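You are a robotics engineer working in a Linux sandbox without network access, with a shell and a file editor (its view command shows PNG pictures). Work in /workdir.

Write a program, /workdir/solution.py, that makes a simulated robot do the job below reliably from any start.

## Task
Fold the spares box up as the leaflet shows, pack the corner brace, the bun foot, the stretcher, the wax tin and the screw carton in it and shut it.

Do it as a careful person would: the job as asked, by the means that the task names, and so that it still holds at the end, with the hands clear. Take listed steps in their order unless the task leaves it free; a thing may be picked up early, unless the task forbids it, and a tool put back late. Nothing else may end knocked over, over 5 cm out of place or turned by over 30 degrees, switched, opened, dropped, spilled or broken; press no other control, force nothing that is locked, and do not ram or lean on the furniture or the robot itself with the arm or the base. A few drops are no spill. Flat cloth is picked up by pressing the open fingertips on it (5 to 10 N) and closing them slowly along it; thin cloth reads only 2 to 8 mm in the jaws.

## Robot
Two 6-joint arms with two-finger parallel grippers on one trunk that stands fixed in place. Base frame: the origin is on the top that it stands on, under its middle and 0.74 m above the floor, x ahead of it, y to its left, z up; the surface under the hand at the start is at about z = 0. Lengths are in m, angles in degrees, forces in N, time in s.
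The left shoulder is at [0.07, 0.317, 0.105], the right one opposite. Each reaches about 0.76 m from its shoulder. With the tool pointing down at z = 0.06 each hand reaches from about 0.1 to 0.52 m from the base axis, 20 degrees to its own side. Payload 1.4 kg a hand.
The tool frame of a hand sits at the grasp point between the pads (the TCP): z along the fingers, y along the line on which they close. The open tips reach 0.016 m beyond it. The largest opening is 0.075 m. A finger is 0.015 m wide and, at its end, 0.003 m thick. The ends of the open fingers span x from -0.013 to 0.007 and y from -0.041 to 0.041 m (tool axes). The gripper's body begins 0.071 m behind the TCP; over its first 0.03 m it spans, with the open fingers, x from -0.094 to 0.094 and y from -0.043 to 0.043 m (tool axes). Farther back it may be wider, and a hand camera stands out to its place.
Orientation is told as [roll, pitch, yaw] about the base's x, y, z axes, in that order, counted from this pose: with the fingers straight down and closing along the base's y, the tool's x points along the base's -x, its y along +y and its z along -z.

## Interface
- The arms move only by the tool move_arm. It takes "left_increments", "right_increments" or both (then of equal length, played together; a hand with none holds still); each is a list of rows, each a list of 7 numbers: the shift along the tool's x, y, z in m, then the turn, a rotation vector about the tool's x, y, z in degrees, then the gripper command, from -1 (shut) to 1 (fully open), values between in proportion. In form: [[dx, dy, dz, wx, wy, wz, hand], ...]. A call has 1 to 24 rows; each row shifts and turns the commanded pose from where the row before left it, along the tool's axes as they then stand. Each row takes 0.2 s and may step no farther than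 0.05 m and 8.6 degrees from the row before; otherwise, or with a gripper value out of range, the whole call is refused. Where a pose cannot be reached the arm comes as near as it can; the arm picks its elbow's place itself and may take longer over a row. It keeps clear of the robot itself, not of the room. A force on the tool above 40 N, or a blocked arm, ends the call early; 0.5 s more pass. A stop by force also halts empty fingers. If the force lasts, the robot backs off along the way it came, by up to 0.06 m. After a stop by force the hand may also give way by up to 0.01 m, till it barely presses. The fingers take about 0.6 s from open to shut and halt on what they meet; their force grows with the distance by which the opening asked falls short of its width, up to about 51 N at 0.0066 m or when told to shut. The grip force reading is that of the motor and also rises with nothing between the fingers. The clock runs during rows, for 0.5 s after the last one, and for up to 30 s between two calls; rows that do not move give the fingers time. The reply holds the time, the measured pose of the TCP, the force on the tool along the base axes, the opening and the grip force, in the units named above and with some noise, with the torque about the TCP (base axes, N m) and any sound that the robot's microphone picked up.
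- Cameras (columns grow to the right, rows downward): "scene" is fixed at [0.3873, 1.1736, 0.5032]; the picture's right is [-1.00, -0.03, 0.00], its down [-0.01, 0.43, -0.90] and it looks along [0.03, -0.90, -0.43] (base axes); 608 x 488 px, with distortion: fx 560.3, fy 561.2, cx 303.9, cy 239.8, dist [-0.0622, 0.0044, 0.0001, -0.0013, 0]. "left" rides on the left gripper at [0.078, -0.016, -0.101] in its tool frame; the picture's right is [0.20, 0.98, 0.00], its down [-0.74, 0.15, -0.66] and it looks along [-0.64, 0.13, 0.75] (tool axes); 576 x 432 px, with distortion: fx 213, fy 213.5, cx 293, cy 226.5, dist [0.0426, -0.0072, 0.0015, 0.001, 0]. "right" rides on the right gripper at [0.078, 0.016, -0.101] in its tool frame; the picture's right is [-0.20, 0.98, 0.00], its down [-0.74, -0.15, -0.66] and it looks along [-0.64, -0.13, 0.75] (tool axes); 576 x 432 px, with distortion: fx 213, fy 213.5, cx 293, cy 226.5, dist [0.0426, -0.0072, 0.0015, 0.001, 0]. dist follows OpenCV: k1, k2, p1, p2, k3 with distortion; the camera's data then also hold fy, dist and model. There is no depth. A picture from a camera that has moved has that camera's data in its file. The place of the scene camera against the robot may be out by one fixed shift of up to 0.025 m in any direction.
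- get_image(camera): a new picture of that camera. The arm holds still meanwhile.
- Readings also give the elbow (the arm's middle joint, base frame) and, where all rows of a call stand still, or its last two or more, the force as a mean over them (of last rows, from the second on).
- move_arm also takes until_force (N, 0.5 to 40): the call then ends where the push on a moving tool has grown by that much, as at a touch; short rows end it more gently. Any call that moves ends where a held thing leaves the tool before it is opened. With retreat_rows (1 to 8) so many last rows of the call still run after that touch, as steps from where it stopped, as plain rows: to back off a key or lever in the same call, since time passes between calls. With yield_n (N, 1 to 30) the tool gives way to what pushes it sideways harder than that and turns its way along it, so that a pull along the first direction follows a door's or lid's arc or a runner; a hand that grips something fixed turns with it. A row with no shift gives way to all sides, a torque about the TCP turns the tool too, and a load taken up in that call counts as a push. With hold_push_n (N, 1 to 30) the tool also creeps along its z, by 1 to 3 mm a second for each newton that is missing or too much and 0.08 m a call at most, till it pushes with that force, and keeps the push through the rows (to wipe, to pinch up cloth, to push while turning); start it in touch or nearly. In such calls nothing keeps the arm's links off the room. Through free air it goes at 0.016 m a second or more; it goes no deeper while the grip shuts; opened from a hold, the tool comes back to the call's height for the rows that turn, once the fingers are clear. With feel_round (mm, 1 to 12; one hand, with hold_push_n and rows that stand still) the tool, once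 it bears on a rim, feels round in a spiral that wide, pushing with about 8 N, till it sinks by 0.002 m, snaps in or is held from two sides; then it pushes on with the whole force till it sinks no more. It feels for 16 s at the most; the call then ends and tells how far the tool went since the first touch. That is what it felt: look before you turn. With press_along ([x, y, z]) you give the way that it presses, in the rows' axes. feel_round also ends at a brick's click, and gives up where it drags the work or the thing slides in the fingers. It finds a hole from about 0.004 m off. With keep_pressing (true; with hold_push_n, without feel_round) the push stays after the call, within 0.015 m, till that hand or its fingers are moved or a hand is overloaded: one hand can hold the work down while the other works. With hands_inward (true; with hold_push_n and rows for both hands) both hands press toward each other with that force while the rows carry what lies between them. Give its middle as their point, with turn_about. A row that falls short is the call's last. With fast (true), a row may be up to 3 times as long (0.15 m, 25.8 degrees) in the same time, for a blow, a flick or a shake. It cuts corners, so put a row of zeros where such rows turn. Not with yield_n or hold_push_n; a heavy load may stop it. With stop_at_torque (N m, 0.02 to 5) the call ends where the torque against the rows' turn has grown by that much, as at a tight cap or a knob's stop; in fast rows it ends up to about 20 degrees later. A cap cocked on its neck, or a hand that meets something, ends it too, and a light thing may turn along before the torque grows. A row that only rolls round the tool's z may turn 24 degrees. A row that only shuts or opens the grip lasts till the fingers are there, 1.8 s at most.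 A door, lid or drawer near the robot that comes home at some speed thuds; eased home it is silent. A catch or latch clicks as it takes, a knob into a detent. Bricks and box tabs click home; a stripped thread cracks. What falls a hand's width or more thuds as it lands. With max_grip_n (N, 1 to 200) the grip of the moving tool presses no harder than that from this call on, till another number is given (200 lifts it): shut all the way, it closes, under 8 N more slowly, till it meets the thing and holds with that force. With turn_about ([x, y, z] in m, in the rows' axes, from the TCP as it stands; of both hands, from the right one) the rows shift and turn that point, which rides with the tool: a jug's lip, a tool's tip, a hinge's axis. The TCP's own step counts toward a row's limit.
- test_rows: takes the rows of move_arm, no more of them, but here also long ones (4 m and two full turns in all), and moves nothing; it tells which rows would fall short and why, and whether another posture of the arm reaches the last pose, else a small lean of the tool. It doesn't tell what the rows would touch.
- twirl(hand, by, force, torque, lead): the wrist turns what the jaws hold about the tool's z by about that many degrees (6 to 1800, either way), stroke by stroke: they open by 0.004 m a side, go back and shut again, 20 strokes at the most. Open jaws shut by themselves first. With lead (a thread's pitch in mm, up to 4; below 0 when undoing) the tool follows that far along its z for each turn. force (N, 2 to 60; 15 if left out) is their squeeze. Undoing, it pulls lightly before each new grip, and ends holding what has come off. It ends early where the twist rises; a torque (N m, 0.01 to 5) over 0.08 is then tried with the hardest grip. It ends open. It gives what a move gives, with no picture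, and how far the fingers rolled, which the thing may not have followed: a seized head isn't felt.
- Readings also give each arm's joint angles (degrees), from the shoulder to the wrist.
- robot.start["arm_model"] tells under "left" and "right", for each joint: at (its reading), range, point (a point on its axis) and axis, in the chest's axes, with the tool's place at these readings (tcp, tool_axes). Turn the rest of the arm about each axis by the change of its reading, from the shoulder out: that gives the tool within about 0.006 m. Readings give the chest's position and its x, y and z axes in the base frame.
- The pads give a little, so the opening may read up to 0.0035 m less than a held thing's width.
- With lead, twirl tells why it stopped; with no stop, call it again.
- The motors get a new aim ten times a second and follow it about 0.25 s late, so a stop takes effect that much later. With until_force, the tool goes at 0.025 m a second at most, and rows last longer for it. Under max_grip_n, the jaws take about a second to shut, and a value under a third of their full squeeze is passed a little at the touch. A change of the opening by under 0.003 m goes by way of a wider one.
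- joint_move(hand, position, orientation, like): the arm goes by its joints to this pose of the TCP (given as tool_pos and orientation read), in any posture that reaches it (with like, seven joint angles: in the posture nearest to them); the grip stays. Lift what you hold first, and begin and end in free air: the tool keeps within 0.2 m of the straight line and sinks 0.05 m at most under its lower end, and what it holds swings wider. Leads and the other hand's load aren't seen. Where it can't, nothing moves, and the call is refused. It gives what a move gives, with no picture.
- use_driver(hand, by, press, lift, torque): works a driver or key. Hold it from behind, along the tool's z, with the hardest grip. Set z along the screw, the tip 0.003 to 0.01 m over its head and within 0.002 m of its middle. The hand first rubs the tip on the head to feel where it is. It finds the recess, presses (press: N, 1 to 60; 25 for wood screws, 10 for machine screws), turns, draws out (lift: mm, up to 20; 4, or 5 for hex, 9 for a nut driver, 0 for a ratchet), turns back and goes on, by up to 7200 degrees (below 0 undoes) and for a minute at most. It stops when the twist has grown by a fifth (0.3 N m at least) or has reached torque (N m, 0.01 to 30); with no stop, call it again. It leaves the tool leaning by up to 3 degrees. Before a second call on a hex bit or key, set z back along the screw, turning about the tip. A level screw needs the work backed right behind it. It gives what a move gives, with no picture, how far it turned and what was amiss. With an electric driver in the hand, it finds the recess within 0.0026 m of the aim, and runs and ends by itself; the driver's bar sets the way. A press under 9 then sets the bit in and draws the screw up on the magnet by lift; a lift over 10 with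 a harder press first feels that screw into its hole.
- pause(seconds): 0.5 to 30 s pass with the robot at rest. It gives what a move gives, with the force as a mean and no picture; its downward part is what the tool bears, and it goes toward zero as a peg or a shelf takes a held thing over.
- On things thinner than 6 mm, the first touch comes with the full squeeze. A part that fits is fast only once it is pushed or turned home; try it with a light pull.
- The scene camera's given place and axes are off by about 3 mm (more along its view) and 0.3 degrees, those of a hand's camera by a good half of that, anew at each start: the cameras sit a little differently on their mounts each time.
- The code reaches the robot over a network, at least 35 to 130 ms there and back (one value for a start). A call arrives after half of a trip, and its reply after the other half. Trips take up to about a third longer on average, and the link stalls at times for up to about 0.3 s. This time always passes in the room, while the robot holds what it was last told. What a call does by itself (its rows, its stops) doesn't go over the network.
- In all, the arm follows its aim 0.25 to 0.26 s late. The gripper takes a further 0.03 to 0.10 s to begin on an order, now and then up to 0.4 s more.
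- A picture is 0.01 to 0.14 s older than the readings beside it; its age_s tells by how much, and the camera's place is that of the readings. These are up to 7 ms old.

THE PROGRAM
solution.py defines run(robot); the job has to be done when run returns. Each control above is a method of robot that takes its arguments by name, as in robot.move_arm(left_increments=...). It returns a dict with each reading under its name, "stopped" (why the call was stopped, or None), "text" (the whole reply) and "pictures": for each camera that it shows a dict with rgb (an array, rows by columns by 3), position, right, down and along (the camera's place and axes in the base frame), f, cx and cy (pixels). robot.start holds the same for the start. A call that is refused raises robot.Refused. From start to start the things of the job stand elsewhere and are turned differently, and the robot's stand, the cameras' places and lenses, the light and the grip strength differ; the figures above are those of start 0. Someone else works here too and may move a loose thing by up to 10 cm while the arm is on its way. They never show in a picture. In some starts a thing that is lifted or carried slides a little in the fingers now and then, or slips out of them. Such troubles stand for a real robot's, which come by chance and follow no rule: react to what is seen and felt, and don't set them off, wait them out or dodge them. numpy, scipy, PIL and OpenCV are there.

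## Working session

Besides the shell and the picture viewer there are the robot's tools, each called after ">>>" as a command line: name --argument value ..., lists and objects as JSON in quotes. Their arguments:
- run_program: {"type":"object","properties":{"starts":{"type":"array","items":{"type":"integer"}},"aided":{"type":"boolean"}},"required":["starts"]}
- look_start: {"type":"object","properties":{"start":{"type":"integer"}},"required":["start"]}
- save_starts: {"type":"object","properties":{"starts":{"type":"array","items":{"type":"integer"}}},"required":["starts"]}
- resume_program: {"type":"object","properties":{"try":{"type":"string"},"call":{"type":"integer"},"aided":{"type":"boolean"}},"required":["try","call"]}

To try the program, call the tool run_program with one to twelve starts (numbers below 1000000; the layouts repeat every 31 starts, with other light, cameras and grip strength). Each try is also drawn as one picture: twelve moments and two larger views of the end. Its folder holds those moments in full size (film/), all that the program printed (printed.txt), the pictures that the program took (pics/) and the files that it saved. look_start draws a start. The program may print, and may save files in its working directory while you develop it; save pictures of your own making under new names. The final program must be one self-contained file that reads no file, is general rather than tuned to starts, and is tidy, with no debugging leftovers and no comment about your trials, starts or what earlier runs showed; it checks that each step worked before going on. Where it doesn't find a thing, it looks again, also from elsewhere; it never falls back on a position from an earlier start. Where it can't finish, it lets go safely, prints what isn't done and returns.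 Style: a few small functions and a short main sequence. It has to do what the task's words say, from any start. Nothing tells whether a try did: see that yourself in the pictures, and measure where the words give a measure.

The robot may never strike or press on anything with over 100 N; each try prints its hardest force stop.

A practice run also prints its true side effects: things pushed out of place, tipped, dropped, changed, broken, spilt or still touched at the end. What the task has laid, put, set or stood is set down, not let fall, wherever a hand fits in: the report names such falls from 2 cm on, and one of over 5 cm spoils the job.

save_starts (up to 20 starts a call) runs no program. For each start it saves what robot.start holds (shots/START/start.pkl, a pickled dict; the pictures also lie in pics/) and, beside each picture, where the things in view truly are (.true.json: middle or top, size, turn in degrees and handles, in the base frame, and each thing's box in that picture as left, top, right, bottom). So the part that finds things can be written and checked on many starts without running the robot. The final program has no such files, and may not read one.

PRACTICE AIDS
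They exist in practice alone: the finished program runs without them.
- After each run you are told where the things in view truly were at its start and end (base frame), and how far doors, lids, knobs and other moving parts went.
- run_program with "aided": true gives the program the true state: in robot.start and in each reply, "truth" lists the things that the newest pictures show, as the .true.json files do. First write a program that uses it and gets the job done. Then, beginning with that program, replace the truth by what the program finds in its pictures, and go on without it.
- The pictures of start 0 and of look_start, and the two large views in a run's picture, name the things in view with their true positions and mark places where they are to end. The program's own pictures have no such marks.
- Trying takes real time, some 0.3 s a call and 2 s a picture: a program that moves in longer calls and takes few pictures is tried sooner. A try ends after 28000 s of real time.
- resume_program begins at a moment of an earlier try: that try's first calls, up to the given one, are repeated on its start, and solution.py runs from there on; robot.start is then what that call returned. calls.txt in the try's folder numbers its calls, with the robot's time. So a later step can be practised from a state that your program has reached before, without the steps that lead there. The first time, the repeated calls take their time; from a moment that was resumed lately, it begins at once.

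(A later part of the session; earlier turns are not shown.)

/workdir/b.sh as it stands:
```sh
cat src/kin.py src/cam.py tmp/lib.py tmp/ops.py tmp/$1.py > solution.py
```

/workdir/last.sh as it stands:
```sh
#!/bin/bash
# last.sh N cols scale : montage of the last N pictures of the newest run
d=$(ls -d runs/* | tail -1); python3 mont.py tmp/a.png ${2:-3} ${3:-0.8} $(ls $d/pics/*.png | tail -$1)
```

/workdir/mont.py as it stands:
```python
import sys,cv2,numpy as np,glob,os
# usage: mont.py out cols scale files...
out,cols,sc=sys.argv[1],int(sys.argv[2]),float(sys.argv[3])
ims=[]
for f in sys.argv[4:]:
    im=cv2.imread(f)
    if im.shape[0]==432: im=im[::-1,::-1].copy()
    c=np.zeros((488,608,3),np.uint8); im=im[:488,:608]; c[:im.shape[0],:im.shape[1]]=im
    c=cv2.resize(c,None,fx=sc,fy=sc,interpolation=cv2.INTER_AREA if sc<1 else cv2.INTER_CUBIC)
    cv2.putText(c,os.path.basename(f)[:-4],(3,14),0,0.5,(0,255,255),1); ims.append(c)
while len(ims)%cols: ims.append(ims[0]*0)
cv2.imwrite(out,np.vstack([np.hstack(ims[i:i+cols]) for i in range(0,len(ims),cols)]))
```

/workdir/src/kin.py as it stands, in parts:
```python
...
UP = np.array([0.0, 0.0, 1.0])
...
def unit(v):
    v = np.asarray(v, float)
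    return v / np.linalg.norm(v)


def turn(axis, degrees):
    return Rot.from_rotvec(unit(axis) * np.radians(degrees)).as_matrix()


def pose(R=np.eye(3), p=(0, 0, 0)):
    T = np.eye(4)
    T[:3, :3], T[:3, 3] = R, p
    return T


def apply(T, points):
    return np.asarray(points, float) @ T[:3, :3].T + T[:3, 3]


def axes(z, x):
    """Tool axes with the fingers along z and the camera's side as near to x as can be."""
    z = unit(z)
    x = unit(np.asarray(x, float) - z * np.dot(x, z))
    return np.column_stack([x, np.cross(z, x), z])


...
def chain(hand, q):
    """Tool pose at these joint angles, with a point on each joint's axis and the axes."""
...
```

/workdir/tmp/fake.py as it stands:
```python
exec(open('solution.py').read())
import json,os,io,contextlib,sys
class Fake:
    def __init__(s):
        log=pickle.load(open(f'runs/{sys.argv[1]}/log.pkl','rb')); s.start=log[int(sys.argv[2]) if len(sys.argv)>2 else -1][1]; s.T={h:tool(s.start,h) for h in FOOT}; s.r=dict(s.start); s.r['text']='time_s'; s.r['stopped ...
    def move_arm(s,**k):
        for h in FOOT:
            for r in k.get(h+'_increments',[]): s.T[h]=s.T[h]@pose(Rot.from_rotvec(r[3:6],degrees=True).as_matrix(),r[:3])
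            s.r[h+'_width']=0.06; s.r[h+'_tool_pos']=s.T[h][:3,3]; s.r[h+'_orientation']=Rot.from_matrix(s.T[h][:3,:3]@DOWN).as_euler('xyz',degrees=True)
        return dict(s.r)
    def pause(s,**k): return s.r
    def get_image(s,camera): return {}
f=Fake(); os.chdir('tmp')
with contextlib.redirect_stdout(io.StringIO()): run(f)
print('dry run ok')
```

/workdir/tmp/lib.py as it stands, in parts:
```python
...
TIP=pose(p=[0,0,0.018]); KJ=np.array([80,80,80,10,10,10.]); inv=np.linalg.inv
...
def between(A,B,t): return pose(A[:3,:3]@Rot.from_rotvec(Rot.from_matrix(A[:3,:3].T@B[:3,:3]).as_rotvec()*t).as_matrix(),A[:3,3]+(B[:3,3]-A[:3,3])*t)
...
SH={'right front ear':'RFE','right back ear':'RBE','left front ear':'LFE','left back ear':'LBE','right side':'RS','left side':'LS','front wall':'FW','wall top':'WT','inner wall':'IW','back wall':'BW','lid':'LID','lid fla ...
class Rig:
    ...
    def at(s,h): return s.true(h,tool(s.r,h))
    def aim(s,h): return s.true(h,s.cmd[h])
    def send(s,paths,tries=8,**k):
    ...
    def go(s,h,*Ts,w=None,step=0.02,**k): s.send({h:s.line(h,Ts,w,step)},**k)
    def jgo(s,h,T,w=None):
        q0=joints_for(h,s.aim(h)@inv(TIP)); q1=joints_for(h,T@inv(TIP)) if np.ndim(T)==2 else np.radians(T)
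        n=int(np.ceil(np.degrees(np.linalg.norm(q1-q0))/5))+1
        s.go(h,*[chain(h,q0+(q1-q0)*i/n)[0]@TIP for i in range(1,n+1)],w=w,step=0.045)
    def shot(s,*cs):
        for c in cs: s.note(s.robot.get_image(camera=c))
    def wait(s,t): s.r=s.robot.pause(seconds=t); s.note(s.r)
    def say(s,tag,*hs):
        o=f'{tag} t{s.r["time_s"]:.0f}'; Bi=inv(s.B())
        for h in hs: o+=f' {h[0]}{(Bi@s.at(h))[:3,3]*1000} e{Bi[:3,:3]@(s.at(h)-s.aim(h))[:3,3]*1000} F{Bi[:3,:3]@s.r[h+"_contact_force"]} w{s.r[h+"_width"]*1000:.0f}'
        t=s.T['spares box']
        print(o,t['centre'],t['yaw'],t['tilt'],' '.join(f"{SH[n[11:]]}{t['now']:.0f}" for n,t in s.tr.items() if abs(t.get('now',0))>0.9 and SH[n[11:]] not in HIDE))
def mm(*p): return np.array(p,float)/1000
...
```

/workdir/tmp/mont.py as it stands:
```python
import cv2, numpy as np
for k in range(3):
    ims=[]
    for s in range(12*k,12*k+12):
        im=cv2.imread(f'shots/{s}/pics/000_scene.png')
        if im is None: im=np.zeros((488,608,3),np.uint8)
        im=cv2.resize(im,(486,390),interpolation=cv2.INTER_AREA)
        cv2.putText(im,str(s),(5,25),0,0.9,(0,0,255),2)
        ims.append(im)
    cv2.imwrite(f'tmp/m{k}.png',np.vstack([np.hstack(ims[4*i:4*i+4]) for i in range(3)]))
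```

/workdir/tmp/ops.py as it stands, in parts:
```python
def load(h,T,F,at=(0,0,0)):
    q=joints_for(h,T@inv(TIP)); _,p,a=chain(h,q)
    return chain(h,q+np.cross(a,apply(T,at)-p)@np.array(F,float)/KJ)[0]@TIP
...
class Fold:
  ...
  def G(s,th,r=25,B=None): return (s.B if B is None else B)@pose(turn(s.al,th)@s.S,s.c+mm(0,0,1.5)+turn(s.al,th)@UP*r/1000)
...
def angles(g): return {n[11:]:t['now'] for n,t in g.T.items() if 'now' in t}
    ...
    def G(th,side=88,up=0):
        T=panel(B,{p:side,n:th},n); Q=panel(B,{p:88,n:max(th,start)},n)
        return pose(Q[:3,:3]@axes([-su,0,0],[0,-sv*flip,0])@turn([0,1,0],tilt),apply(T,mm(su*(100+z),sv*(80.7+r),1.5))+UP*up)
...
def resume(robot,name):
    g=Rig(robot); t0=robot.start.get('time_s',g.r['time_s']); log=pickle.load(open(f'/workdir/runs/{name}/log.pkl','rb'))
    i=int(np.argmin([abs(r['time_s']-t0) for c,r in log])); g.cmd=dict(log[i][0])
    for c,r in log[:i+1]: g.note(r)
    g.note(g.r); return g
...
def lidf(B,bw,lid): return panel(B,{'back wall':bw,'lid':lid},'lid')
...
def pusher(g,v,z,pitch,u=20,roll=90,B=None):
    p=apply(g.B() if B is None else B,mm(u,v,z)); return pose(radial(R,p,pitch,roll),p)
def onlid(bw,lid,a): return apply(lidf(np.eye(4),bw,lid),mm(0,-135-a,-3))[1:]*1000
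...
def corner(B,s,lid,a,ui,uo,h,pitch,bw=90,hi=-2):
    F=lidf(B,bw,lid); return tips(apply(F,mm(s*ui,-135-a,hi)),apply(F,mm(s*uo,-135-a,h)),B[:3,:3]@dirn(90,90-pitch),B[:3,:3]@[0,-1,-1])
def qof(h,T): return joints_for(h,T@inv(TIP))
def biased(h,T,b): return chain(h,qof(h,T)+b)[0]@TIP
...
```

View /workdir/tmp/a.png

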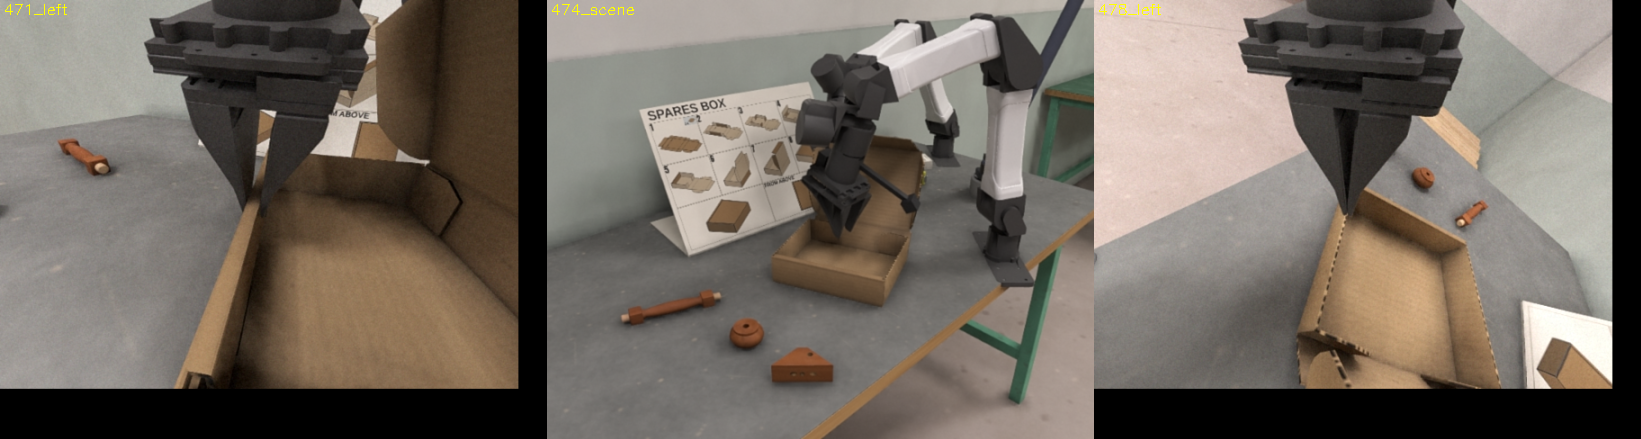

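```bash
cd /workdir; cat >> tmp/ops.py <<'E'
def holdfront(g,u=-72,tilt=-42):
    B=g.B(); G=lambda z: B@pose(axes([0,0,-1],[-1,0,0])@turn([0,1,0],tilt),mm(u,81,z))
    g.jgo(L,G(85),w=.035); g.go(L,G(33)); g.go(L,G(33),w=0,max_grip_n=30); return G
def wingsin(g,a=120):
    B=g.B(); W=lambda lid,u,h=33,a=110: pose(B[:3,:3]@axes([.45,.05,-.89],[0,-1,0]),apply(lidf(B,90,lid),mm(u,-135-a,h)))
    g.jgo(L,pose(p=B[:3,:3]@mm(0,30,0))@W(32,-140),w=0); g.go(L,W(32,-120)); g.shot('left'); g.say('beside',L,R)
    b={L:np.zeros(6),R:np.zeros(6)}
    for lid,u in ((32,106),(32,96),(32,92),(32,92),(38,92),(46,92),(58,94),(66,96)):
        TL=W(lid,-u); TR,w=corner(B,1,lid,a,40,u,32,52)
        for k in range(2):
            g.send({L:[(between(g.aim(L),biased(L,TL,b[L]),t),0) for t in (.25,.5,.75,1)],R:[(between(g.aim(R),biased(R,TR,b[R]),t),w) for t in (.25,.5,.75,1)]})
            if k==0:
                for h,T in ((L,TL),(R,TR)): b[h]+=qof(h,T)-qof(h,g.at(h))
        g.shot('left','right'); g.say(f'{lid} {u}',L,R)
E
cat > tmp/exp11.py <<'E'
HIDE={'WT','IW','FW','RFE','LFE','LBE','RBE','FL'}
def run(robot):
    g=resume(robot,'057_start0'); G=holdfront(g); B=g.B()
    g.jgo(R,pusher(g,-335,70,55,20),w=0); g.go(R,g.aim(R),w=0); g.go(R,pusher(g,-300,45,68,20),pusher(g,-240,50,72,20),step=.01)
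    g.go(R,*[pusher(g,*onlid(bw,lid,a),pi,20,B=B) for bw,lid,a,pi in ((35,0,115,72),(50,0,115,70),(70,0,115,70),(85,0,115,65),(90,10,120,60))],step=.006)
    def R_(*K,n=8): g.send({R:[corner(B,1,*k) for a,b in zip(K,K[1:]) for k in np.linspace(a,b,n+1)[1:]]},max_grip_n=200)
    g.go(R,pusher(g,*onlid(90,20,120),60,48,B=B),step=.008); g.shot('left'); g.say('up',R)
    g.go(R,corner(B,1,20,120,48,49,-2,58)[0])
    R_((20,120,48,49,-2,58),(20,120,52,127,-2,58),(20,120,55,122,32,58),(40,120,55,122,32,55)); g.shot('right','left'); g.say('straddle',R)
    B=g.B(); R_((40,120,55,122,32,55),(40,120,55,122,32,55),n=3); g.wait(2); g.shot('left'); g.say('again',R)
    g.go(L,g.at(L)); g.go(L,g.aim(L),w=.03); g.go(L,G(62),pose(p=B[:3,:3]@mm(-70,10,0))@G(80)); g.shot('scene'); g.say('let go',R)
    wingsin(g); g.shot('scene')
E
sh b.sh exp11; python3 tmp/fake.py 057_start0 -12
```

```text
dry run ok
```

>>> resume_program --try "057_start0" --call 370 --aided true

```text
start 0: the program crashed; ended at 809 s after 24 calls; force stops 0; side effects: spares lid is still touched; picture: runs/061_start0/film.png
truly, at the start (base frame, m): spares box middle [0.322, 0.347, 0.002], turned 147.0 degrees; corner brace middle [0.435, 0.632, 0.016], turned -178.0 degrees; spares box inside top [0.321, 0.346, 0.003], turned 147.0 degrees; bun foot middle [0.523, 0.565, 0.014], turned -6.0 degrees; stretcher middle [0.657, 0.497, 0.011], turned -155.0 degrees; wax tin middle [0.284, -0.018, 0.011], turned -149.0 degrees; screw carton middle [0.14, -0.204, 0.013], turned -78.0 degrees; spares box right front ear middle [0.275, 0.509, 0.002], turned to -0.0 degrees (shut 90.0, open 0.0); spares box right side middle [0.215, 0.417, 0.002], turned to 0.0 degrees (shut 90.0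, open 0.0); spares box right back ear middle [0.156, 0.325, 0.002], turned to 0.0 degrees (shut 90.0, open 0.0); tape measure middle [0.198, -0.071, 0.019], turned -49.0 degrees; spares box front wall middle [0.382, 0.439, 0.002], turned to -0.0 degrees (shut 90.0, open 0.0); spares box wall top middle [0.397, 0.463, 0.002], turned to -0.0 degrees (shut 90.0, open 0.0); spares box inner wall middle [0.413, 0.487, 0.002], turned to -0.0 degrees (shut 90.0, open 0.0); spares box back wall middle [0.262, 0.255, 0.002], turned to -0.0 degrees (shut 90.0, open 0.0); spares box right lid wing middle [0.105, 0.229, 0.002], turned to 0.0 degrees (shut 90.0, open 0.0)
truly, at the end (base frame, m): spares box middle [0.364, 0.367, 0.002], turned 164.0 degrees; corner brace middle [0.435, 0.632, 0.016], turned -178.0 degrees; spares box inside top [0.363, 0.366, 0.003], turned 164.0 degrees; bun foot middle [0.523, 0.565, 0.014], turned -6.0 degrees; stretcher middle [0.657, 0.497, 0.011], turned -155.0 degrees; screw carton middle [0.14, -0.204, 0.013], turned -78.0 degrees; spares box left lid wing middle [0.432, 0.235, 0.131], turned to 75.9 degrees (shut 90.0, open 0.0); spares box lid middle [0.329, 0.245, 0.123], turned to 16.2 degrees (shut 90.0, open 0.0); spares box right lid wing middle [0.234, 0.29, 0.131], turned to 70.0 degrees (shut 90.0, open 0.0); spares box lid flap middle [0.329, 0.243, 0.214], turned to 60.2 degrees (shut 90.0, open 0.0); spares box right side middle [0.265, 0.395, 0.027], turned to 88.8 degrees (shut 90.0, open 0.0); spares box left back ear middle [0.412, 0.268, 0.028], turned to 87.2 degrees (shut 90.0, open 0.0); spares box right back ear middle [0.271, 0.308, 0.028], turned to 87.2 degrees (shut 90.0, open 0.0); spares box back wall middle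 [0.338, 0.274, 0.024], turned to 60.8 degrees (shut 90.0, open 0.0); spares box wall top middle [0.385, 0.445, 0.053], turned to 78.4 degrees (shut 90.0, open 0.0); spares box left side middle [0.462, 0.34, 0.027], turned to 88.8 degrees (shut 90.0, open 0.0)
truly, parts that move: spares box right front ear turns from 90 (shut) to 0 (open) degrees: -0 at the start, -0 to 89.8 on the way, 89.6 at the end; spares box right side turns from 90 (shut) to 0 (open) degrees: 0 at the start, 0 to 90.2 on the way, 88.8 at the end; spares box right back ear turns from 90 (shut) to 0 (open) degrees: 0 at the start, 0 to 125.3 on the way, 87.2 at the end; spares box front wall turns from 90 (shut) to 0 (open) degrees: -0 at the start, -0 to 90.2 on the way, 89.6 at the end; spares box wall top turns from 90 (shut) to 0 (open) degrees: -0 at the start, -0 to 80.8 on the way, 78.4 at the end; spares box inner wall turns from 90 (shut) to 0 (open) degrees: -0 at the start, -0 to 100.4 on the way, 100.4 at the end; spares box back wall turns from 90 (shut) to 0 (open) degrees: -0 at the start, -0 to 77.9 on the way, 60.8 at the end; spares box right lid wing turns from 90 (shut) to 0 (open) degrees: 0 at the start, 0 to 70.1 on the way, 70 at the end
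up t786 r[ 37.2 -55.  166.6] e[-8.4 -5.5  0. ] F[-1.1 -1.8 -0.7] w0 [0.332, 0.27, 0.002] 142.0 0 LID11 LW76 RS89
straddle t796 r[ 75.9  -8.4 141.3] e[-10.   -5.3   5.7] F[-0.6 -1.8  1.3] w75 [0.334, 0.271, 0.002] 143.0 0 LW76 RS89 LID29 LS89 RW70
again t799 r[ 77.2  -2.2 139.2] e[-11.3  -5.4   3.6] F[-1.  -1.9  0.4] w75 [0.334, 0.271, 0.002] 143.0 0 LW76 RS89 LID31 LS89 RW70
let go t803 r[ 77.6 -85.1 139.3] e[-8.6 -1.6  3.7] F[ 0.1 -0.7  1.2] w75 [0.358, 0.33, 0.002] 158.0 0 LW76 LID19 RS89 RW70 BW74 LS89
beside t809 l[-116.1  -24.1  128.4] e[-1.3 -0.2 -0.6] F[0.1 1.2 0.8] w0 r[  75.7 -130.1  137.4] e[-5.7 -0.8  1.8] F[-0.9 -1.2 -0.3] w75 [0.364, 0.367, 0.002] 164.0 0 LW76 LID16 RW70 RS89 BW61 LS89
Traceback (most recent call last):
  File "solution.py", line 405, in run
    wingsin(g); g.shot('scene')
    ~~~~~~~^^^
  File "solution.py", line 390, in wingsin
    g.send({L:[(between(g.aim(L),biased(L,TL,b[L]),t),0) for t in (.25,.5,.75,1)],R:[(between(g.aim(R),biased(R,TR,b[R]),t),w) for t in (.25,.5,.75,1)]})
                                                                                                       ~~~~~~^^^^^^^^^^^
  File "solution.py", line 377, in biased
    def biased(h,T,b): return chain(h,qof(h,T)+b)[0]@TIP
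                                      ~~~~~~~~^~
TypeError: unsupported operand type(s) for +: 'NoneType' and 'float'
```

```bash
cd /workdir; ./last.sh 3 3 0.9
```

```text
(no output)
```

View /workdir/tmp/a.png

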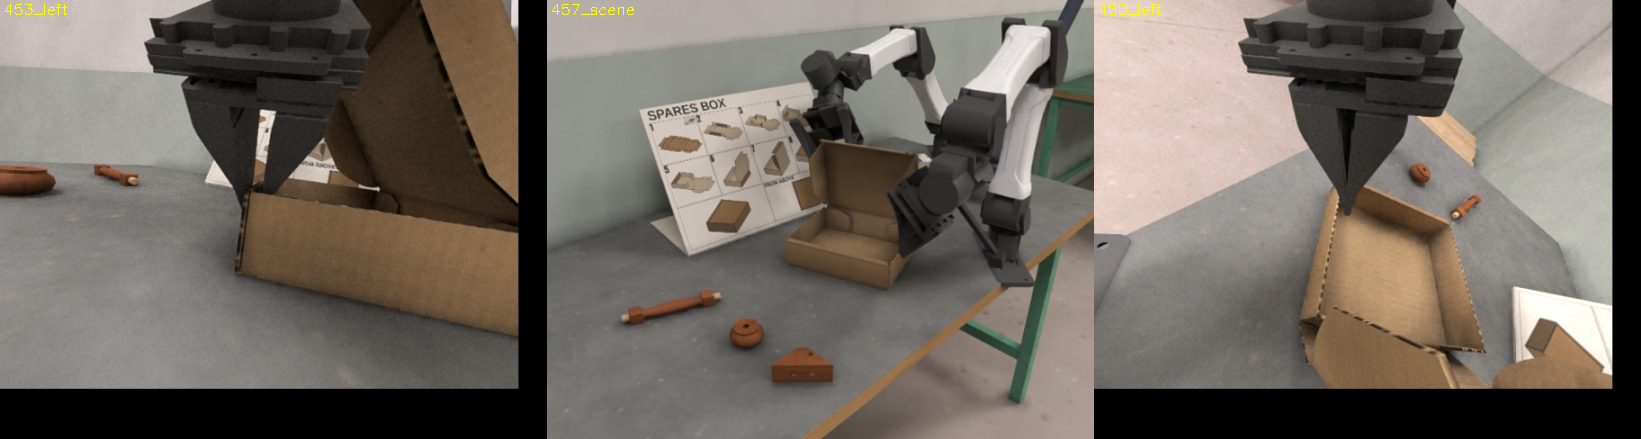

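```bash
cd /workdir; awk '$2>795 && $2<801' runs/061_start0/calls.txt; cat > tmp/exp11.py <<'E'
HIDE={'WT','IW','FW','RFE','LFE','LBE','RBE'}
def run(robot):
    g=resume(robot,'061_start0'); B=g.B()
    g.send({R:[corner(B,1,*k) for k in np.linspace((40,120,55,122,32,55),(40,120,52,127,-12,55),6)]})
    g.send({R:[corner(B,1,*k) for k in np.linspace((40,120,52,127,-12,55),(42,110,0,2,-2,52),8)]})
    for F in (3,6,9,12,15,15):
        lid=angles(g)['lid']+3; T=corner(B,1,lid,110,0,2,-2,52)[0]; n=unit(lidf(B,90,lid)[:3,2]-UP*.7)
        if lid>55: break
        g.go(R,load(R,T,n*F),step=.005); g.wait(1); g.shot('left'); g.say(f'F{F}',R,L)
    g.shot('right','scene')
E
sh b.sh exp11; python3 tmp/fake.py 061_start0 -6
```

```text
382 795.5 s move_arm
383 795.6 s get_image
384 795.6 s get_image
385 796.8 s move_arm
386 799.4 s pause
387 799.4 s get_image
388 800.1 s move_arm
dry run ok
```

>>> resume_program --try "061_start0" --call 386 --aided true

```text
start 0: the program ran to its end; ended at 821 s after 22 calls; force stops 0; side effects: spares front is still touched; spares inner is still touched; spares lid is still touched; spares flap is still touched; picture: runs/062_start0/film.png
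truly, at the start (base frame, m): spares box middle [0.322, 0.347, 0.002], turned 147.0 degrees; corner brace middle [0.435, 0.632, 0.016], turned -178.0 degrees; spares box inside top [0.321, 0.346, 0.003], turned 147.0 degrees; bun foot middle [0.523, 0.565, 0.014], turned -6.0 degrees; stretcher middle [0.657, 0.497, 0.011], turned -155.0 degrees; wax tin middle [0.284, -0.018, 0.011], turned -149.0 degrees; screw carton middle [0.14, -0.204, 0.013], turned -78.0 degrees; spares box right front ear middle [0.275, 0.509, 0.002], turned to -0.0 degrees (shut 90.0, open 0.0); spares box right side middle [0.215, 0.417, 0.002], turned to 0.0 degrees (shut 90.0, open 0.0); spares box right back ear middle [0.156, 0.325, 0.002], turned to 0.0 degrees (shut 90.0, open 0.0); tape measure middle [0.198, -0.071, 0.019], turned -49.0 degrees; spares box front wall middle [0.382, 0.439, 0.002], turned to -0.0 degrees (shut 90.0, open 0.0); spares box wall top middle [0.397, 0.463, 0.002], turned to -0.0 degrees (shut 90.0, open 0.0); spares box inner wall middle [0.413, 0.487, 0.002], turned to -0.0 degrees (shut 90.0, open 0.0); spares box back wall middle [0.262, 0.255, 0.002], turned to -0.0 degrees (shut 90.0, open 0.0); spares box right lid wing middle [0.105, 0.229, 0.002], turned to 0.0 degrees (shut 90.0, open 0.0)
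truly, at the end (base frame, m): spares box middle [0.334, 0.272, 0.002], turned 142.0 degrees; corner brace middle [0.435, 0.632, 0.016], turned -178.0 degrees; spares box inside top [0.333, 0.271, 0.003], turned 142.0 degrees; bun foot middle [0.523, 0.565, 0.014], turned -6.0 degrees; stretcher middle [0.657, 0.497, 0.011], turned -155.0 degrees; spares box lid middle [0.315, 0.248, 0.112], turned to 40.9 degrees (shut 90.0, open 0.0); spares box right front ear middle [0.326, 0.381, 0.028], turned to 89.7 degrees (shut 90.0, open 0.0); spares box right side middle [0.253, 0.335, 0.027], turned to 88.8 degrees (shut 90.0, open 0.0); spares box wall top middle [0.383, 0.336, 0.053], turned to 79.9 degrees (shut 90.0, open 0.0); spares box lid flap middle [0.36, 0.306, 0.171], turned to 47.4 degrees (shut 90.0, open 0.0); spares box front wall middle [0.385, 0.339, 0.027], turned to 90.2 degrees (shut 90.0, open 0.0); spares box left lid wing middle [0.405, 0.198, 0.102], turned to 75.6 degrees (shut 90.0, open 0.0); spares box right lid wing middle [0.241, 0.324, 0.102], turned to 66.9 degrees (shut 90.0, open 0.0); spares box back wall middle [0.283, 0.206, 0.027], turned to 90.5 degrees (shut 90.0, open 0.0); spares box left back ear middle [0.343, 0.164, 0.028], turned to 90.1 degrees (shut 90.0, open 0.0); spares box right back ear middle [0.226, 0.253, 0.028], turned to 90.1 degrees (shut 90.0, open 0.0)
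truly, parts that move: spares box right front ear turns from 90 (shut) to 0 (open) degrees: -0 at the start, -0 to 89.7 on the way, 89.7 at the end; spares box right side turns from 90 (shut) to 0 (open) degrees: 0 at the start, 0 to 90 on the way, 88.8 at the end; spares box right back ear turns from 90 (shut) to 0 (open) degrees: 0 at the start, 0 to 90.1 on the way, 90.1 at the end; spares box front wall turns from 90 (shut) to 0 (open) degrees: -0 at the start, -0 to 90.2 on the way, 90.2 at the end; spares box wall top turns from 90 (shut) to 0 (open) degrees: -0 at the start, -0 to 80.7 on the way, 79.9 at the end; spares box inner wall turns from 90 (shut) to 0 (open) degrees: -0 at the start, -0 to 100.5 on the way, 100.5 at the end; spares box back wall turns from 90 (shut) to 0 (open) degrees: -0 at the start, -0 to 90.5 on the way, 90.5 at the end; spares box right lid wing turns from 90 (shut) to 0 (open) degrees: 0 at the start, 0 to 70.1 on the way, 66.9 at the end
F3 t806 r[  4.1 -17.1 136.1] e[-0.4  3.3 16. ] F[ 0.5 -1.   1.4] w1 l[-72.4  84.3  33.2] e[-0.3  0.4  0.1] F[ 1.2  0.4 -0.3] w9 [0.333, 0.271, 0.002] 142.0 0 LID37 FL60 RS89 LW76 RW70
F6 t809 r[  4.3 -18.  129.7] e[-2.7  7.2 28.5] F[-0.5 -1.3  3.1] w1 l[-72.4  84.3  33.2] e[-0.3  0.4  0.1] F[0.4 0.4 1.2] w9 [0.333, 0.271, 0.002] 142.0 0 LID38 FL56 RS89 LW76 RW70 BW90
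F9 t812 r[  5.5 -18.9 123.7] e[-4.8 11.2 44.6] F[ 0.8 -2.4  6.2] w1 l[-71.8  83.6  33.2] e[-0.4  0.5  0.1] F[-0.   0.5  0.7] w9 [0.333, 0.272, 0.002] 142.0 0 LID40 RS89 FL49 LW76 RW69
F12 t816 r[  4.8 -18.9 122.2] e[-7.7 17.4 66.1] F[ 1.2 -4.6  8.7] w1 l[-72.7  83.2  33. ] e[-0.4  0.7 -0.1] F[0.6 0.9 0.5] w9 [0.334, 0.272, 0.002] 142.0 0 LID41 RS89 FL48 LW76 RW68
F15 t819 r[  4.7 -18.7 121.4] e[-10.9  25.3  84.4] F[ 0.1 -5.4 11.6] w1 l[-72.7  83.6  33. ] e[-0.5  1.1 -0.1] F[ 0.   2.1 -0.4] w9 [0.334, 0.272, 0.002] 142.0 0 LID41 RS89 FL47 LW76 RW67
F15 t821 r[  4.6 -18.6 121.3] e[-11.   25.5  84.6] F[-0.6 -4.9 12.2] w1 l[-72.8  83.7  33. ] e[-0.5  1.2 -0.1] F[ 0.4  1.4 -0.8] w9 [0.334, 0.272, 0.002] 142.0 0 LID41 RS89 FL47 LW76 RW67
```

```bash
cd /workdir; ./last.sh 3 3 0.9
```

```text
(no output)
```

View /workdir/tmp/a.png

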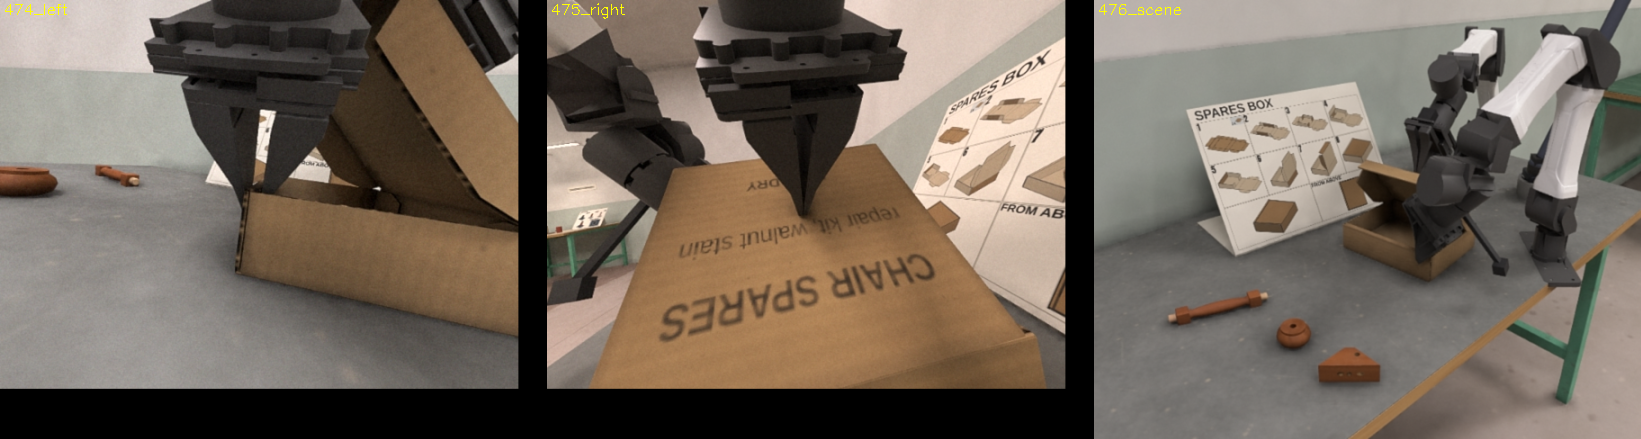

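```bash
cd /workdir; cat >> tmp/ops.py <<'E'
def press(h,T,*FP):
    q=qof(h,T); _,p,a=chain(h,q); return chain(h,q+sum(np.cross(a,P-p)@F for F,P in FP)/KJ)[0]@TIP
def RW_(B,lid,ui,uo,Fd,Fu,a=115):
    T,w=corner(B,1,lid,a,ui,uo,32,52); F=lidf(B,90,lid); Q=B[:3,:3]
    return press(R,T,(Q@[0,Fd*np.tan(np.radians(max(0,62-lid))),-Fd],apply(F,mm(ui,-135-a,-2))),(Q@[-Fu,0,0],apply(F,mm(uo,-135-a,32)))),w
def LW_(B,lid,u,Fu,h=33,a=110):
    T=pose(B[:3,:3]@axes([.45,.05,-.89],[0,-1,0]),apply(lidf(B,90,lid),mm(-u,-135-a,h))); return load(L,T,B[:3,0]*Fu),0
def wingsin(g,B):
    g.jgo(L,pose(p=B[:3,:3]@mm(0,30,0))@LW_(B,37,140,0)[0],w=0); g.go(L,LW_(B,37,120,0)[0]); g.shot('left'); g.say('beside',L,R)
    K=np.array([(37,52,120,5,0),(37,52,108,5,1),(37,52,100,4,4),(37,52,94,4,6),(37,52,92,4,8),(45,52,92,4,8),(55,52,94,4,7),(65,52,96,4,6)])
    for a,b in zip(K,K[1:]):
        ks=np.linspace(a,b,7)[1:]; g.send({L:[LW_(B,k[0],k[2],k[4]) for k in ks],R:[RW_(B,*k) for k in ks]},max_grip_n=200)
        g.shot('left','right'); g.say(f'{b}',L,R); print('   ',{SH[k]:v for k,v in angles(g).items() if 'wing' in k})
E
cat > tmp/exp11.py <<'E'
HIDE={'WT','IW','FW','RFE','LFE','LBE','RBE','RS','LS'}
def run(robot):
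    g=resume(robot,'061_start0'); B=g.B(); G=g.at(L)
    g.send({R:[RW_(B,*k) for k in np.linspace((34,52,120,0,0),(37,52,120,5,0),10)]}); g.wait(1); g.shot('left'); g.say('landed',R)
    g.go(L,g.at(L)); g.go(L,g.aim(L),w=.02); g.go(L,pose(p=B[:3,:3]@mm(-15,0,10))@G,pose(p=B[:3,:3]@mm(-15,0,28))@G,pose(p=B[:3,:3]@mm(-70,20,40))@G); g.shot('left'); g.say('let go',R)
    wingsin(g,g.B()); g.shot('scene')
E
sh b.sh exp11; python3 tmp/fake.py 061_start0 -6
```

```text
dry run ok
```

>>> resume_program --try "061_start0" --call 386 --aided true

```text
start 0: the program crashed; ended at 814 s after 10 calls; force stops 0; side effects: spares lid is still touched; picture: runs/063_start0/film.png
truly, at the start (base frame, m): spares box middle [0.322, 0.347, 0.002], turned 147.0 degrees; corner brace middle [0.435, 0.632, 0.016], turned -178.0 degrees; spares box inside top [0.321, 0.346, 0.003], turned 147.0 degrees; bun foot middle [0.523, 0.565, 0.014], turned -6.0 degrees; stretcher middle [0.657, 0.497, 0.011], turned -155.0 degrees; wax tin middle [0.284, -0.018, 0.011], turned -149.0 degrees; screw carton middle [0.14, -0.204, 0.013], turned -78.0 degrees; spares box right front ear middle [0.275, 0.509, 0.002], turned to -0.0 degrees (shut 90.0, open 0.0); spares box right side middle [0.215, 0.417, 0.002], turned to 0.0 degrees (shut 90.0, open 0.0); spares box right back ear middle [0.156, 0.325, 0.002], turned to 0.0 degrees (shut 90.0, open 0.0); tape measure middle [0.198, -0.071, 0.019], turned -49.0 degrees; spares box front wall middle [0.382, 0.439, 0.002], turned to -0.0 degrees (shut 90.0, open 0.0); spares box wall top middle [0.397, 0.463, 0.002], turned to -0.0 degrees (shut 90.0, open 0.0); spares box inner wall middle [0.413, 0.487, 0.002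], turned to -0.0 degrees (shut 90.0, open 0.0); spares box back wall middle [0.262, 0.255, 0.002], turned to -0.0 degrees (shut 90.0, open 0.0); spares box right lid wing middle [0.105, 0.229, 0.002], turned to 0.0 degrees (shut 90.0, open 0.0)
truly, at the end (base frame, m): spares box middle [0.34, 0.283, 0.002], turned 149.0 degrees; corner brace middle [0.435, 0.632, 0.016], turned -178.0 degrees; bun foot middle [0.523, 0.565, 0.014], turned -6.0 degrees; stretcher middle [0.657, 0.497, 0.011], turned -155.0 degrees; screw carton middle [0.14, -0.204, 0.013], turned -78.0 degrees; spares box left lid wing middle [0.413, 0.207, 0.116], turned to 75.9 degrees (shut 90.0, open 0.0); spares box right lid wing middle [0.236, 0.312, 0.116], turned to 70.0 degrees (shut 90.0, open 0.0); spares box lid middle [0.316, 0.243, 0.122], turned to 28.3 degrees (shut 90.0, open 0.0); spares box left back ear middle [0.361, 0.176, 0.028], turned to 89.6 degrees (shut 90.0, open 0.0); spares box left side middle [0.427, 0.231, 0.027], turned to 88.8 degrees (shut 90.0, open 0.0); spares box right side middle [0.252, 0.336, 0.027], turned to 88.8 degrees (shut 90.0, open 0.0); spares box lid flap middle [0.346, 0.294, 0.192], turned to 60.3 degrees (shut 90.0, open 0.0); spares box back wall middle [0.297, 0.211, 0.027], turned to 90.0 degrees (shut 90.0, open 0.0); spares box right back ear middle [0.235, 0.251, 0.028], turned to 89.6 degrees (shut 90.0, open 0.0); spares box wall top middle [0.381, 0.353, 0.053], turned to 76.4 degrees (shut 90.0, open 0.0); spares box inner wall middle [0.379, 0.35, 0.029], turned to 102.6 degrees (shut 90.0, open 0.0)
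truly, parts that move: spares box right front ear turns from 90 (shut) to 0 (open) degrees: -0 at the start, -0 to 89.7 on the way, 89.6 at the end; spares box right side turns from 90 (shut) to 0 (open) degrees: 0 at the start, 0 to 88.8 on the way, 88.8 at the end; spares box right back ear turns from 90 (shut) to 0 (open) degrees: 0 at the start, 0 to 90 on the way, 89.6 at the end; spares box front wall turns from 90 (shut) to 0 (open) degrees: -0 at the start, -0 to 90.1 on the way, 89.6 at the end; spares box wall top turns from 90 (shut) to 0 (open) degrees: -0 at the start, -0 to 80 on the way, 76.4 at the end; spares box inner wall turns from 90 (shut) to 0 (open) degrees: -0 at the start, -0 to 102.6 on the way, 102.6 at the end; spares box back wall turns from 90 (shut) to 0 (open) degrees: -0 at the start, -0 to 90.5 on the way, 90 at the end; spares box right lid wing turns from 90 (shut) to 0 (open) degrees: 0 at the start, 0 to 70 on the way, 70 at the end
landed t804 r[ 90.4  -9.1 115.2] e[-6.9  0.1 16.6] F[-0.2 -1.3  1.2] w75 [0.334, 0.271, 0.002] 143.0 0 LW76 LID37 RW70 FL60 BW90
let go t808 r[ 91.5 -30.6 114.2] e[-5.6  0.7 15.6] F[-0.4 -0.6  0.2] w75 [0.339, 0.282, 0.002] 149.0 0 LW76 LID29 FL60 RW70 BW90
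beside t814 l[-121.3    4.8  122.1] e[-1.  -0.9  0.9] F[-0.5  1.9 -0.1] w0 r[ 91.4 -32.1 113.7] e[-5.4  0.6 15.1] F[-0.2  0.1  1.1] w75 [0.34, 0.283, 0.002] 149.0 0 LW76 RW70 LID28 FL60 BW90
Traceback (most recent call last):
  File "solution.py", line 412, in run
    wingsin(g,g.B()); g.shot('scene')
    ~~~~~~~^^^^^^^^^
  File "solution.py", line 405, in wingsin
    ks=np.linspace(a,b,7)[1:]; g.send({L:[LW_(B,k[0],k[2],k[4]) for k in ks],R:[RW_(B,*k) for k in ks]},max_grip_n=200)
                                                                                ~~~^^^^^^
  File "solution.py", line 398, in RW_
    return press(R,T,(Q@[0,Fd*np.tan(np.radians(max(0,62-lid))),-Fd],apply(F,mm(ui,-135-a,-2))),(Q@[-Fu,0,0],apply(F,mm(uo,-135-a,32)))),w
           ~~~~~^^^^^^^^^^^^^^^^^^^^^^^^^^^^^^^^^^^^^^^^^^^^^^^^^^^^^^^^^^^^^^^^^^^^^^^^^^^^^^^^^^^^^^^^^^^^^^^^^^^^^^^^^^^^^^^^^^^^^^^^
  File "solution.py", line 395, in press
    q=qof(h,T); _,p,a=chain(h,q); return chain(h,q+sum(np.cross(a,P-p)@F for F,P in FP)/KJ)[0]@TIP
                      ~~~~~^^^^^
  File "solution.py", line 69, in chain
    out = np.array([np.cos(q[0]), np.sin(q[0]), 0])
                           ~^^^
TypeError: 'NoneType' object is not subscriptable
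```

```bash
cd /workdir; ./last.sh 3 3 0.9
```

```text
(no output)
```

View /workdir/tmp/a.png

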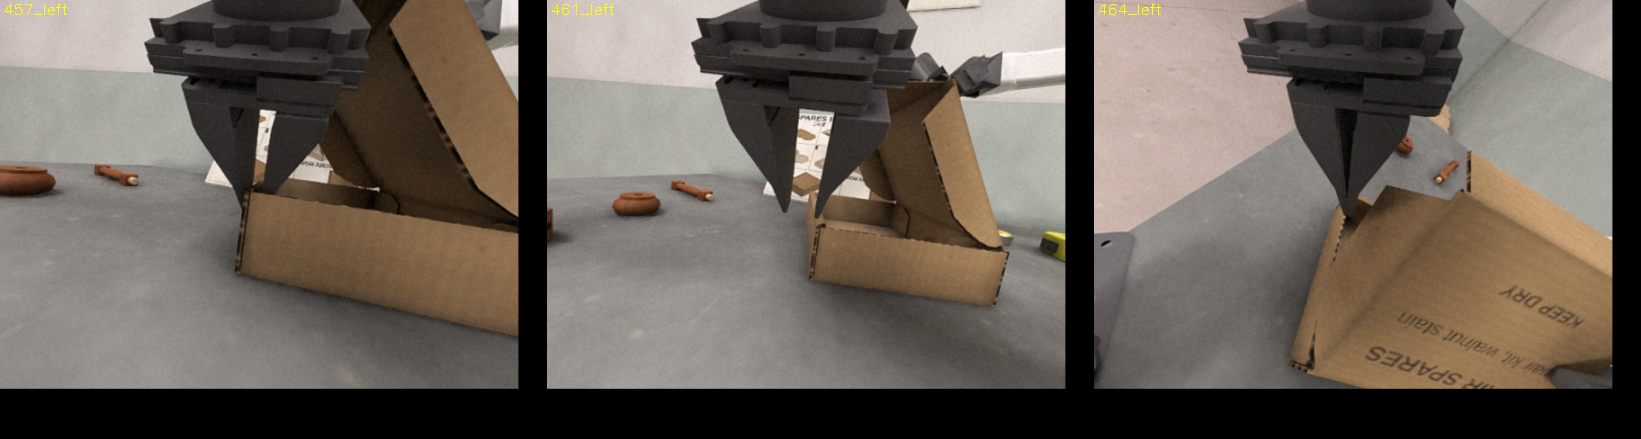

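```bash
cd /workdir; tail -3 runs/063_start0/calls.txt; cat >> tmp/ops.py <<'E'
def RW_(B,lid,ui,uo,Fd,Fu,a=95):
    T,w=corner(B,1,lid,a,ui,uo,32,58); F=lidf(B,90,lid); Q=B[:3,:3]
    return press(R,T,(Q@[0,Fd*np.tan(np.radians(max(0,72-lid))),-Fd],apply(F,mm(ui,-135-a,-2))),(Q@[-Fu,0,0],apply(F,mm(uo,-135-a,32)))),w
def wingsin(g,B):
    g.go(L,LW_(B,30,120,0,a=95)[0]); g.shot('left'); g.say('beside',L,R)
    K=np.array([(30,54,122,1.5,0),(31,52,108,1.5,1),(32,48,100,1.5,4),(33,46,94,1.5,6),(34,44,92,1.5,8),(45,44,92,3,8),(55,44,94,3,7),(65,44,96,4,6),(72,44,96,4,4),(72,44,110,4,0)])
    for a,b in zip(K,K[1:]):
        ks=np.linspace(a,b,7)[1:]; g.send({L:[LW_(B,k[0],k[2],k[4],a=95) for k in ks],R:[RW_(B,*k) for k in ks]},max_grip_n=200)
        g.shot('left','right'); g.say(f'{b}',L,R); print('   ',{SH[k]:v for k,v in angles(g).items() if 'wing' in k})
E
cat > tmp/exp11.py <<'E'
HIDE={'WT','IW','FW','RFE','LFE','LBE','RBE','RS','LS','LW','RW'}
def run(robot):
    g=resume(robot,'063_start0'); g.shot('left'); wingsin(g,g.B()); g.shot('scene')
E
sh b.sh exp11; python3 tmp/fake.py 063_start0
```

```text
394 812.6 s move_arm
395 813.6 s move_arm
396 813.6 s get_image
dry run ok
```

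>>> resume_program --try "063_start0" --call 395 --aided true

```text
start 0: the program ran to its end; ended at 833 s after 31 calls; force stops 0; side effects: spares lid is still touched; spares flap is still touched; picture: runs/064_start0/film.png
truly, at the start (base frame, m): spares box middle [0.322, 0.347, 0.002], turned 147.0 degrees; corner brace middle [0.435, 0.632, 0.016], turned -178.0 degrees; spares box inside top [0.321, 0.346, 0.003], turned 147.0 degrees; bun foot middle [0.523, 0.565, 0.014], turned -6.0 degrees; stretcher middle [0.657, 0.497, 0.011], turned -155.0 degrees; wax tin middle [0.284, -0.018, 0.011], turned -149.0 degrees; screw carton middle [0.14, -0.204, 0.013], turned -78.0 degrees; spares box right front ear middle [0.275, 0.509, 0.002], turned to -0.0 degrees (shut 90.0, open 0.0); spares box right side middle [0.215, 0.417, 0.002], turned to 0.0 degrees (shut 90.0, open 0.0); spares box right back ear middle [0.156, 0.325, 0.002], turned to 0.0 degrees (shut 90.0, open 0.0); tape measure middle [0.198, -0.071, 0.019], turned -49.0 degrees; spares box front wall middle [0.382, 0.439, 0.002], turned to -0.0 degrees (shut 90.0, open 0.0); spares box wall top middle [0.397, 0.463, 0.002], turned to -0.0 degrees (shut 90.0, open 0.0); spares box inner wall middle [0.413, 0.487, 0.002], turned to -0.0 degrees (shut 90.0, open 0.0); spares box back wall middle [0.262, 0.255, 0.002], turned to -0.0 degrees (shut 90.0, open 0.0); spares box right lid wing middle [0.105, 0.229, 0.002], turned to 0.0 degrees (shut 90.0, open 0.0)
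truly, at the end (base frame, m): spares box middle [0.357, 0.448, 0.002], turned 152.0 degrees; corner brace middle [0.435, 0.632, 0.016], turned -178.0 degrees; spares box inside top [0.356, 0.446, 0.003], turned 152.0 degrees; bun foot middle [0.523, 0.565, 0.014], turned -6.0 degrees; stretcher middle [0.657, 0.497, 0.011], turned -155.0 degrees; screw carton middle [0.14, -0.204, 0.013], turned -78.0 degrees; spares box right lid wing middle [0.191, 0.353, 0.108], turned to 70.0 degrees (shut 90.0, open 0.0); spares box right back ear middle [0.253, 0.408, 0.028], turned to 84.1 degrees (shut 90.0, open 0.0); spares box lid middle [0.277, 0.294, 0.094], turned to 16.8 degrees (shut 90.0, open 0.0); spares box back wall middle [0.308, 0.355, 0.016], turned to 35.7 degrees (shut 90.0, open 0.0); spares box left lid wing middle [0.373, 0.259, 0.108], turned to 75.8 degrees (shut 90.0, open 0.0); spares box left back ear middle [0.384, 0.34, 0.028], turned to 84.1 degrees (shut 90.0, open 0.0); spares box lid flap middle [0.261, 0.263, 0.173], turned to 76.3 degrees (shut 90.0, open 0.0); spares box right side middle [0.267, 0.495, 0.027], turned to 88.7 degrees (shut 90.0, open 0.0); spares box left side middle [0.448, 0.401, 0.027], turned to 88.7 degrees (shut 90.0, open 0.0); leaflet middle [0.579, 0.111, 0.133], turned -139.0 degrees
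truly, parts that move: spares box right front ear turns from 90 (shut) to 0 (open) degrees: -0 at the start, -0 to 89.7 on the way, 89.6 at the end; spares box right side turns from 90 (shut) to 0 (open) degrees: 0 at the start, 0 to 88.8 on the way, 88.7 at the end; spares box right back ear turns from 90 (shut) to 0 (open) degrees: 0 at the start, 0 to 90 on the way, 84.1 at the end; spares box front wall turns from 90 (shut) to 0 (open) degrees: -0 at the start, -0 to 90.1 on the way, 89.6 at the end; spares box wall top turns from 90 (shut) to 0 (open) degrees: -0 at the start, -0 to 80 on the way, 76.4 at the end; spares box inner wall turns from 90 (shut) to 0 (open) degrees: -0 at the start, -0 to 102.6 on the way, 102.6 at the end; spares box back wall turns from 90 (shut) to 0 (open) degrees: -0 at the start, -0 to 90.5 on the way, 35.7 at the end; spares box right lid wing turns from 90 (shut) to 0 (open) degrees: 0 at the start, 0 to 70 on the way, 70 at the end
beside t814 l[-121.4  -10.   119.2] e[-1.4 -0.5  0.3] F[-1.1  1.   0.8] w0 r[ 91.3 -32.1 113.5] e[-5.5  0.6 14.9] F[ 0.2 -0.7  0.9] w75 [0.34, 0.283, 0.002] 149.0 0 LID28 FL60 BW90
[ 31.   52.  108.    1.5   1. ] t816 l[-96.1 -71.5 118.8] e[-2.3 -1.3 -0.4] F[ 0.4 -0.3 -0.3] w0 r[  74.  -136.5  118.9] e[-1.4 -0.5  1.5] F[-0.3 -2.5 -0.4] w66 [0.355, 0.374, 0.002] 165.0 0 LID18 FL60 BW53
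    {'LW': 75.9, 'RW': 70.0}
[ 32.   48.  100.    1.5   4. ] t819 l[-61.6 -84.2 122.7] e[-2.4 -1.2 -1. ] F[ 0.1 -0.5  0.3] w0 r[  67.5 -139.1  120.9] e[ 1.8 -2.   2.5] F[-0.2 -0.4 -0.1] w62 [0.345, 0.385, 0.002] 162.0 0 LID18 FL60 BW52
    {'LW': 75.9, 'RW': 70.0}
[33.  46.  94.   1.5  6. ] t821 l[-31.  -94.  124.8] e[-2.3 -2.  -1.8] F[0.7 0.9 0.4] w0 r[  68.9 -141.3  119.9] e[ 1.8 -0.9  0.7] F[ 0.4  0.4 -1.1] w59 [0.335, 0.396, 0.002] 159.0 0 LID18 FL60 BW52
    {'LW': 75.9, 'RW': 70.0}
[34.  44.  92.   1.5  8. ] t823 l[  -5.3 -101.1  128.4] e[-2.2 -1.4 -1.4] F[-0.1  0.5  0. ] w0 r[  70.5 -147.1  119.1] e[ 1.2 -0.5 -0.7] F[0.8 2.4 1.3] w59 [0.327, 0.408, 0.002] 156.0 0 LID18 FL60 BW51
    {'LW': 75.9, 'RW': 70.0}
[45. 44. 92.  3.  8.] t825 l[ -3.5 -95.  113.6] e[-1.7 -1.5 -0. ] F[-0.4  0.2  0.1] w0 r[  68.  -143.9   95.5] e[-2.2 -1.5  4. ] F[1.3 3.7 0.2] w59 [0.327, 0.412, 0.002] 157.0 0 LID19 FL60 BW52
    {'LW': 75.9, 'RW': 70.0}
[55. 44. 94.  3.  7.] t827 l[ -9.3 -95.6  95. ] e[-1.7 -2.1 -0.2] F[-0.1  0.2  1.2] w0 r[  70.5 -147.9   76. ] e[-1.  -0.9  3. ] F[ 0.1 -0.5  0.6] w60 [0.325, 0.42, 0.002] 161.0 0 LID18 BW50 FL74
    {'LW': 75.9, 'RW': 70.0}
[65. 44. 96.  4.  6.] t829 l[ -15.8 -118.2   77.3] e[-1.1 -4.6  1.4] F[-0.6 -0.1  0.5] w0 r[  77.  -167.4   46.4] e[-0.7 -1.2  2.2] F[ 0.2 -0.2  0.5] w62 [0.339, 0.44, 0.002] 159.0 0 LID17 BW44 FL74
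    {'LW': 75.9, 'RW': 70.0}
[72. 44. 96.  4.  4.] t831 l[ -25.1 -134.5   61.4] e[-0.2 -3.1  1.8] F[0.9 0.2 0.8] w0 r[  88.7 -177.7   30.4] e[-2.8 -1.2  1.5] F[ 0.1  2.8 -1.1] w62 [0.355, 0.452, 0.002] 156.0 0 LID16 BW38 FL75
    {'LW': 75.9, 'RW': 70.0}
[ 72.  44. 110.   4.   0.] t833 l[ -45.3 -132.4   53.4] e[ 1.3 -0.3  1.6] F[1.2 0.4 1.9] w0 r[ 136.1 -165.4   23.5] e[-4.7 -2.  -3.6] F[-1.4 -2.7 -0.6] w72 [0.357, 0.448, 0.002] 152.0 0 LID17 BW36 FL76
    {'LW': 75.8, 'RW': 70.0}
```

```bash
cd /workdir; ./last.sh 3 3 0.9
```

```text
(no output)
```

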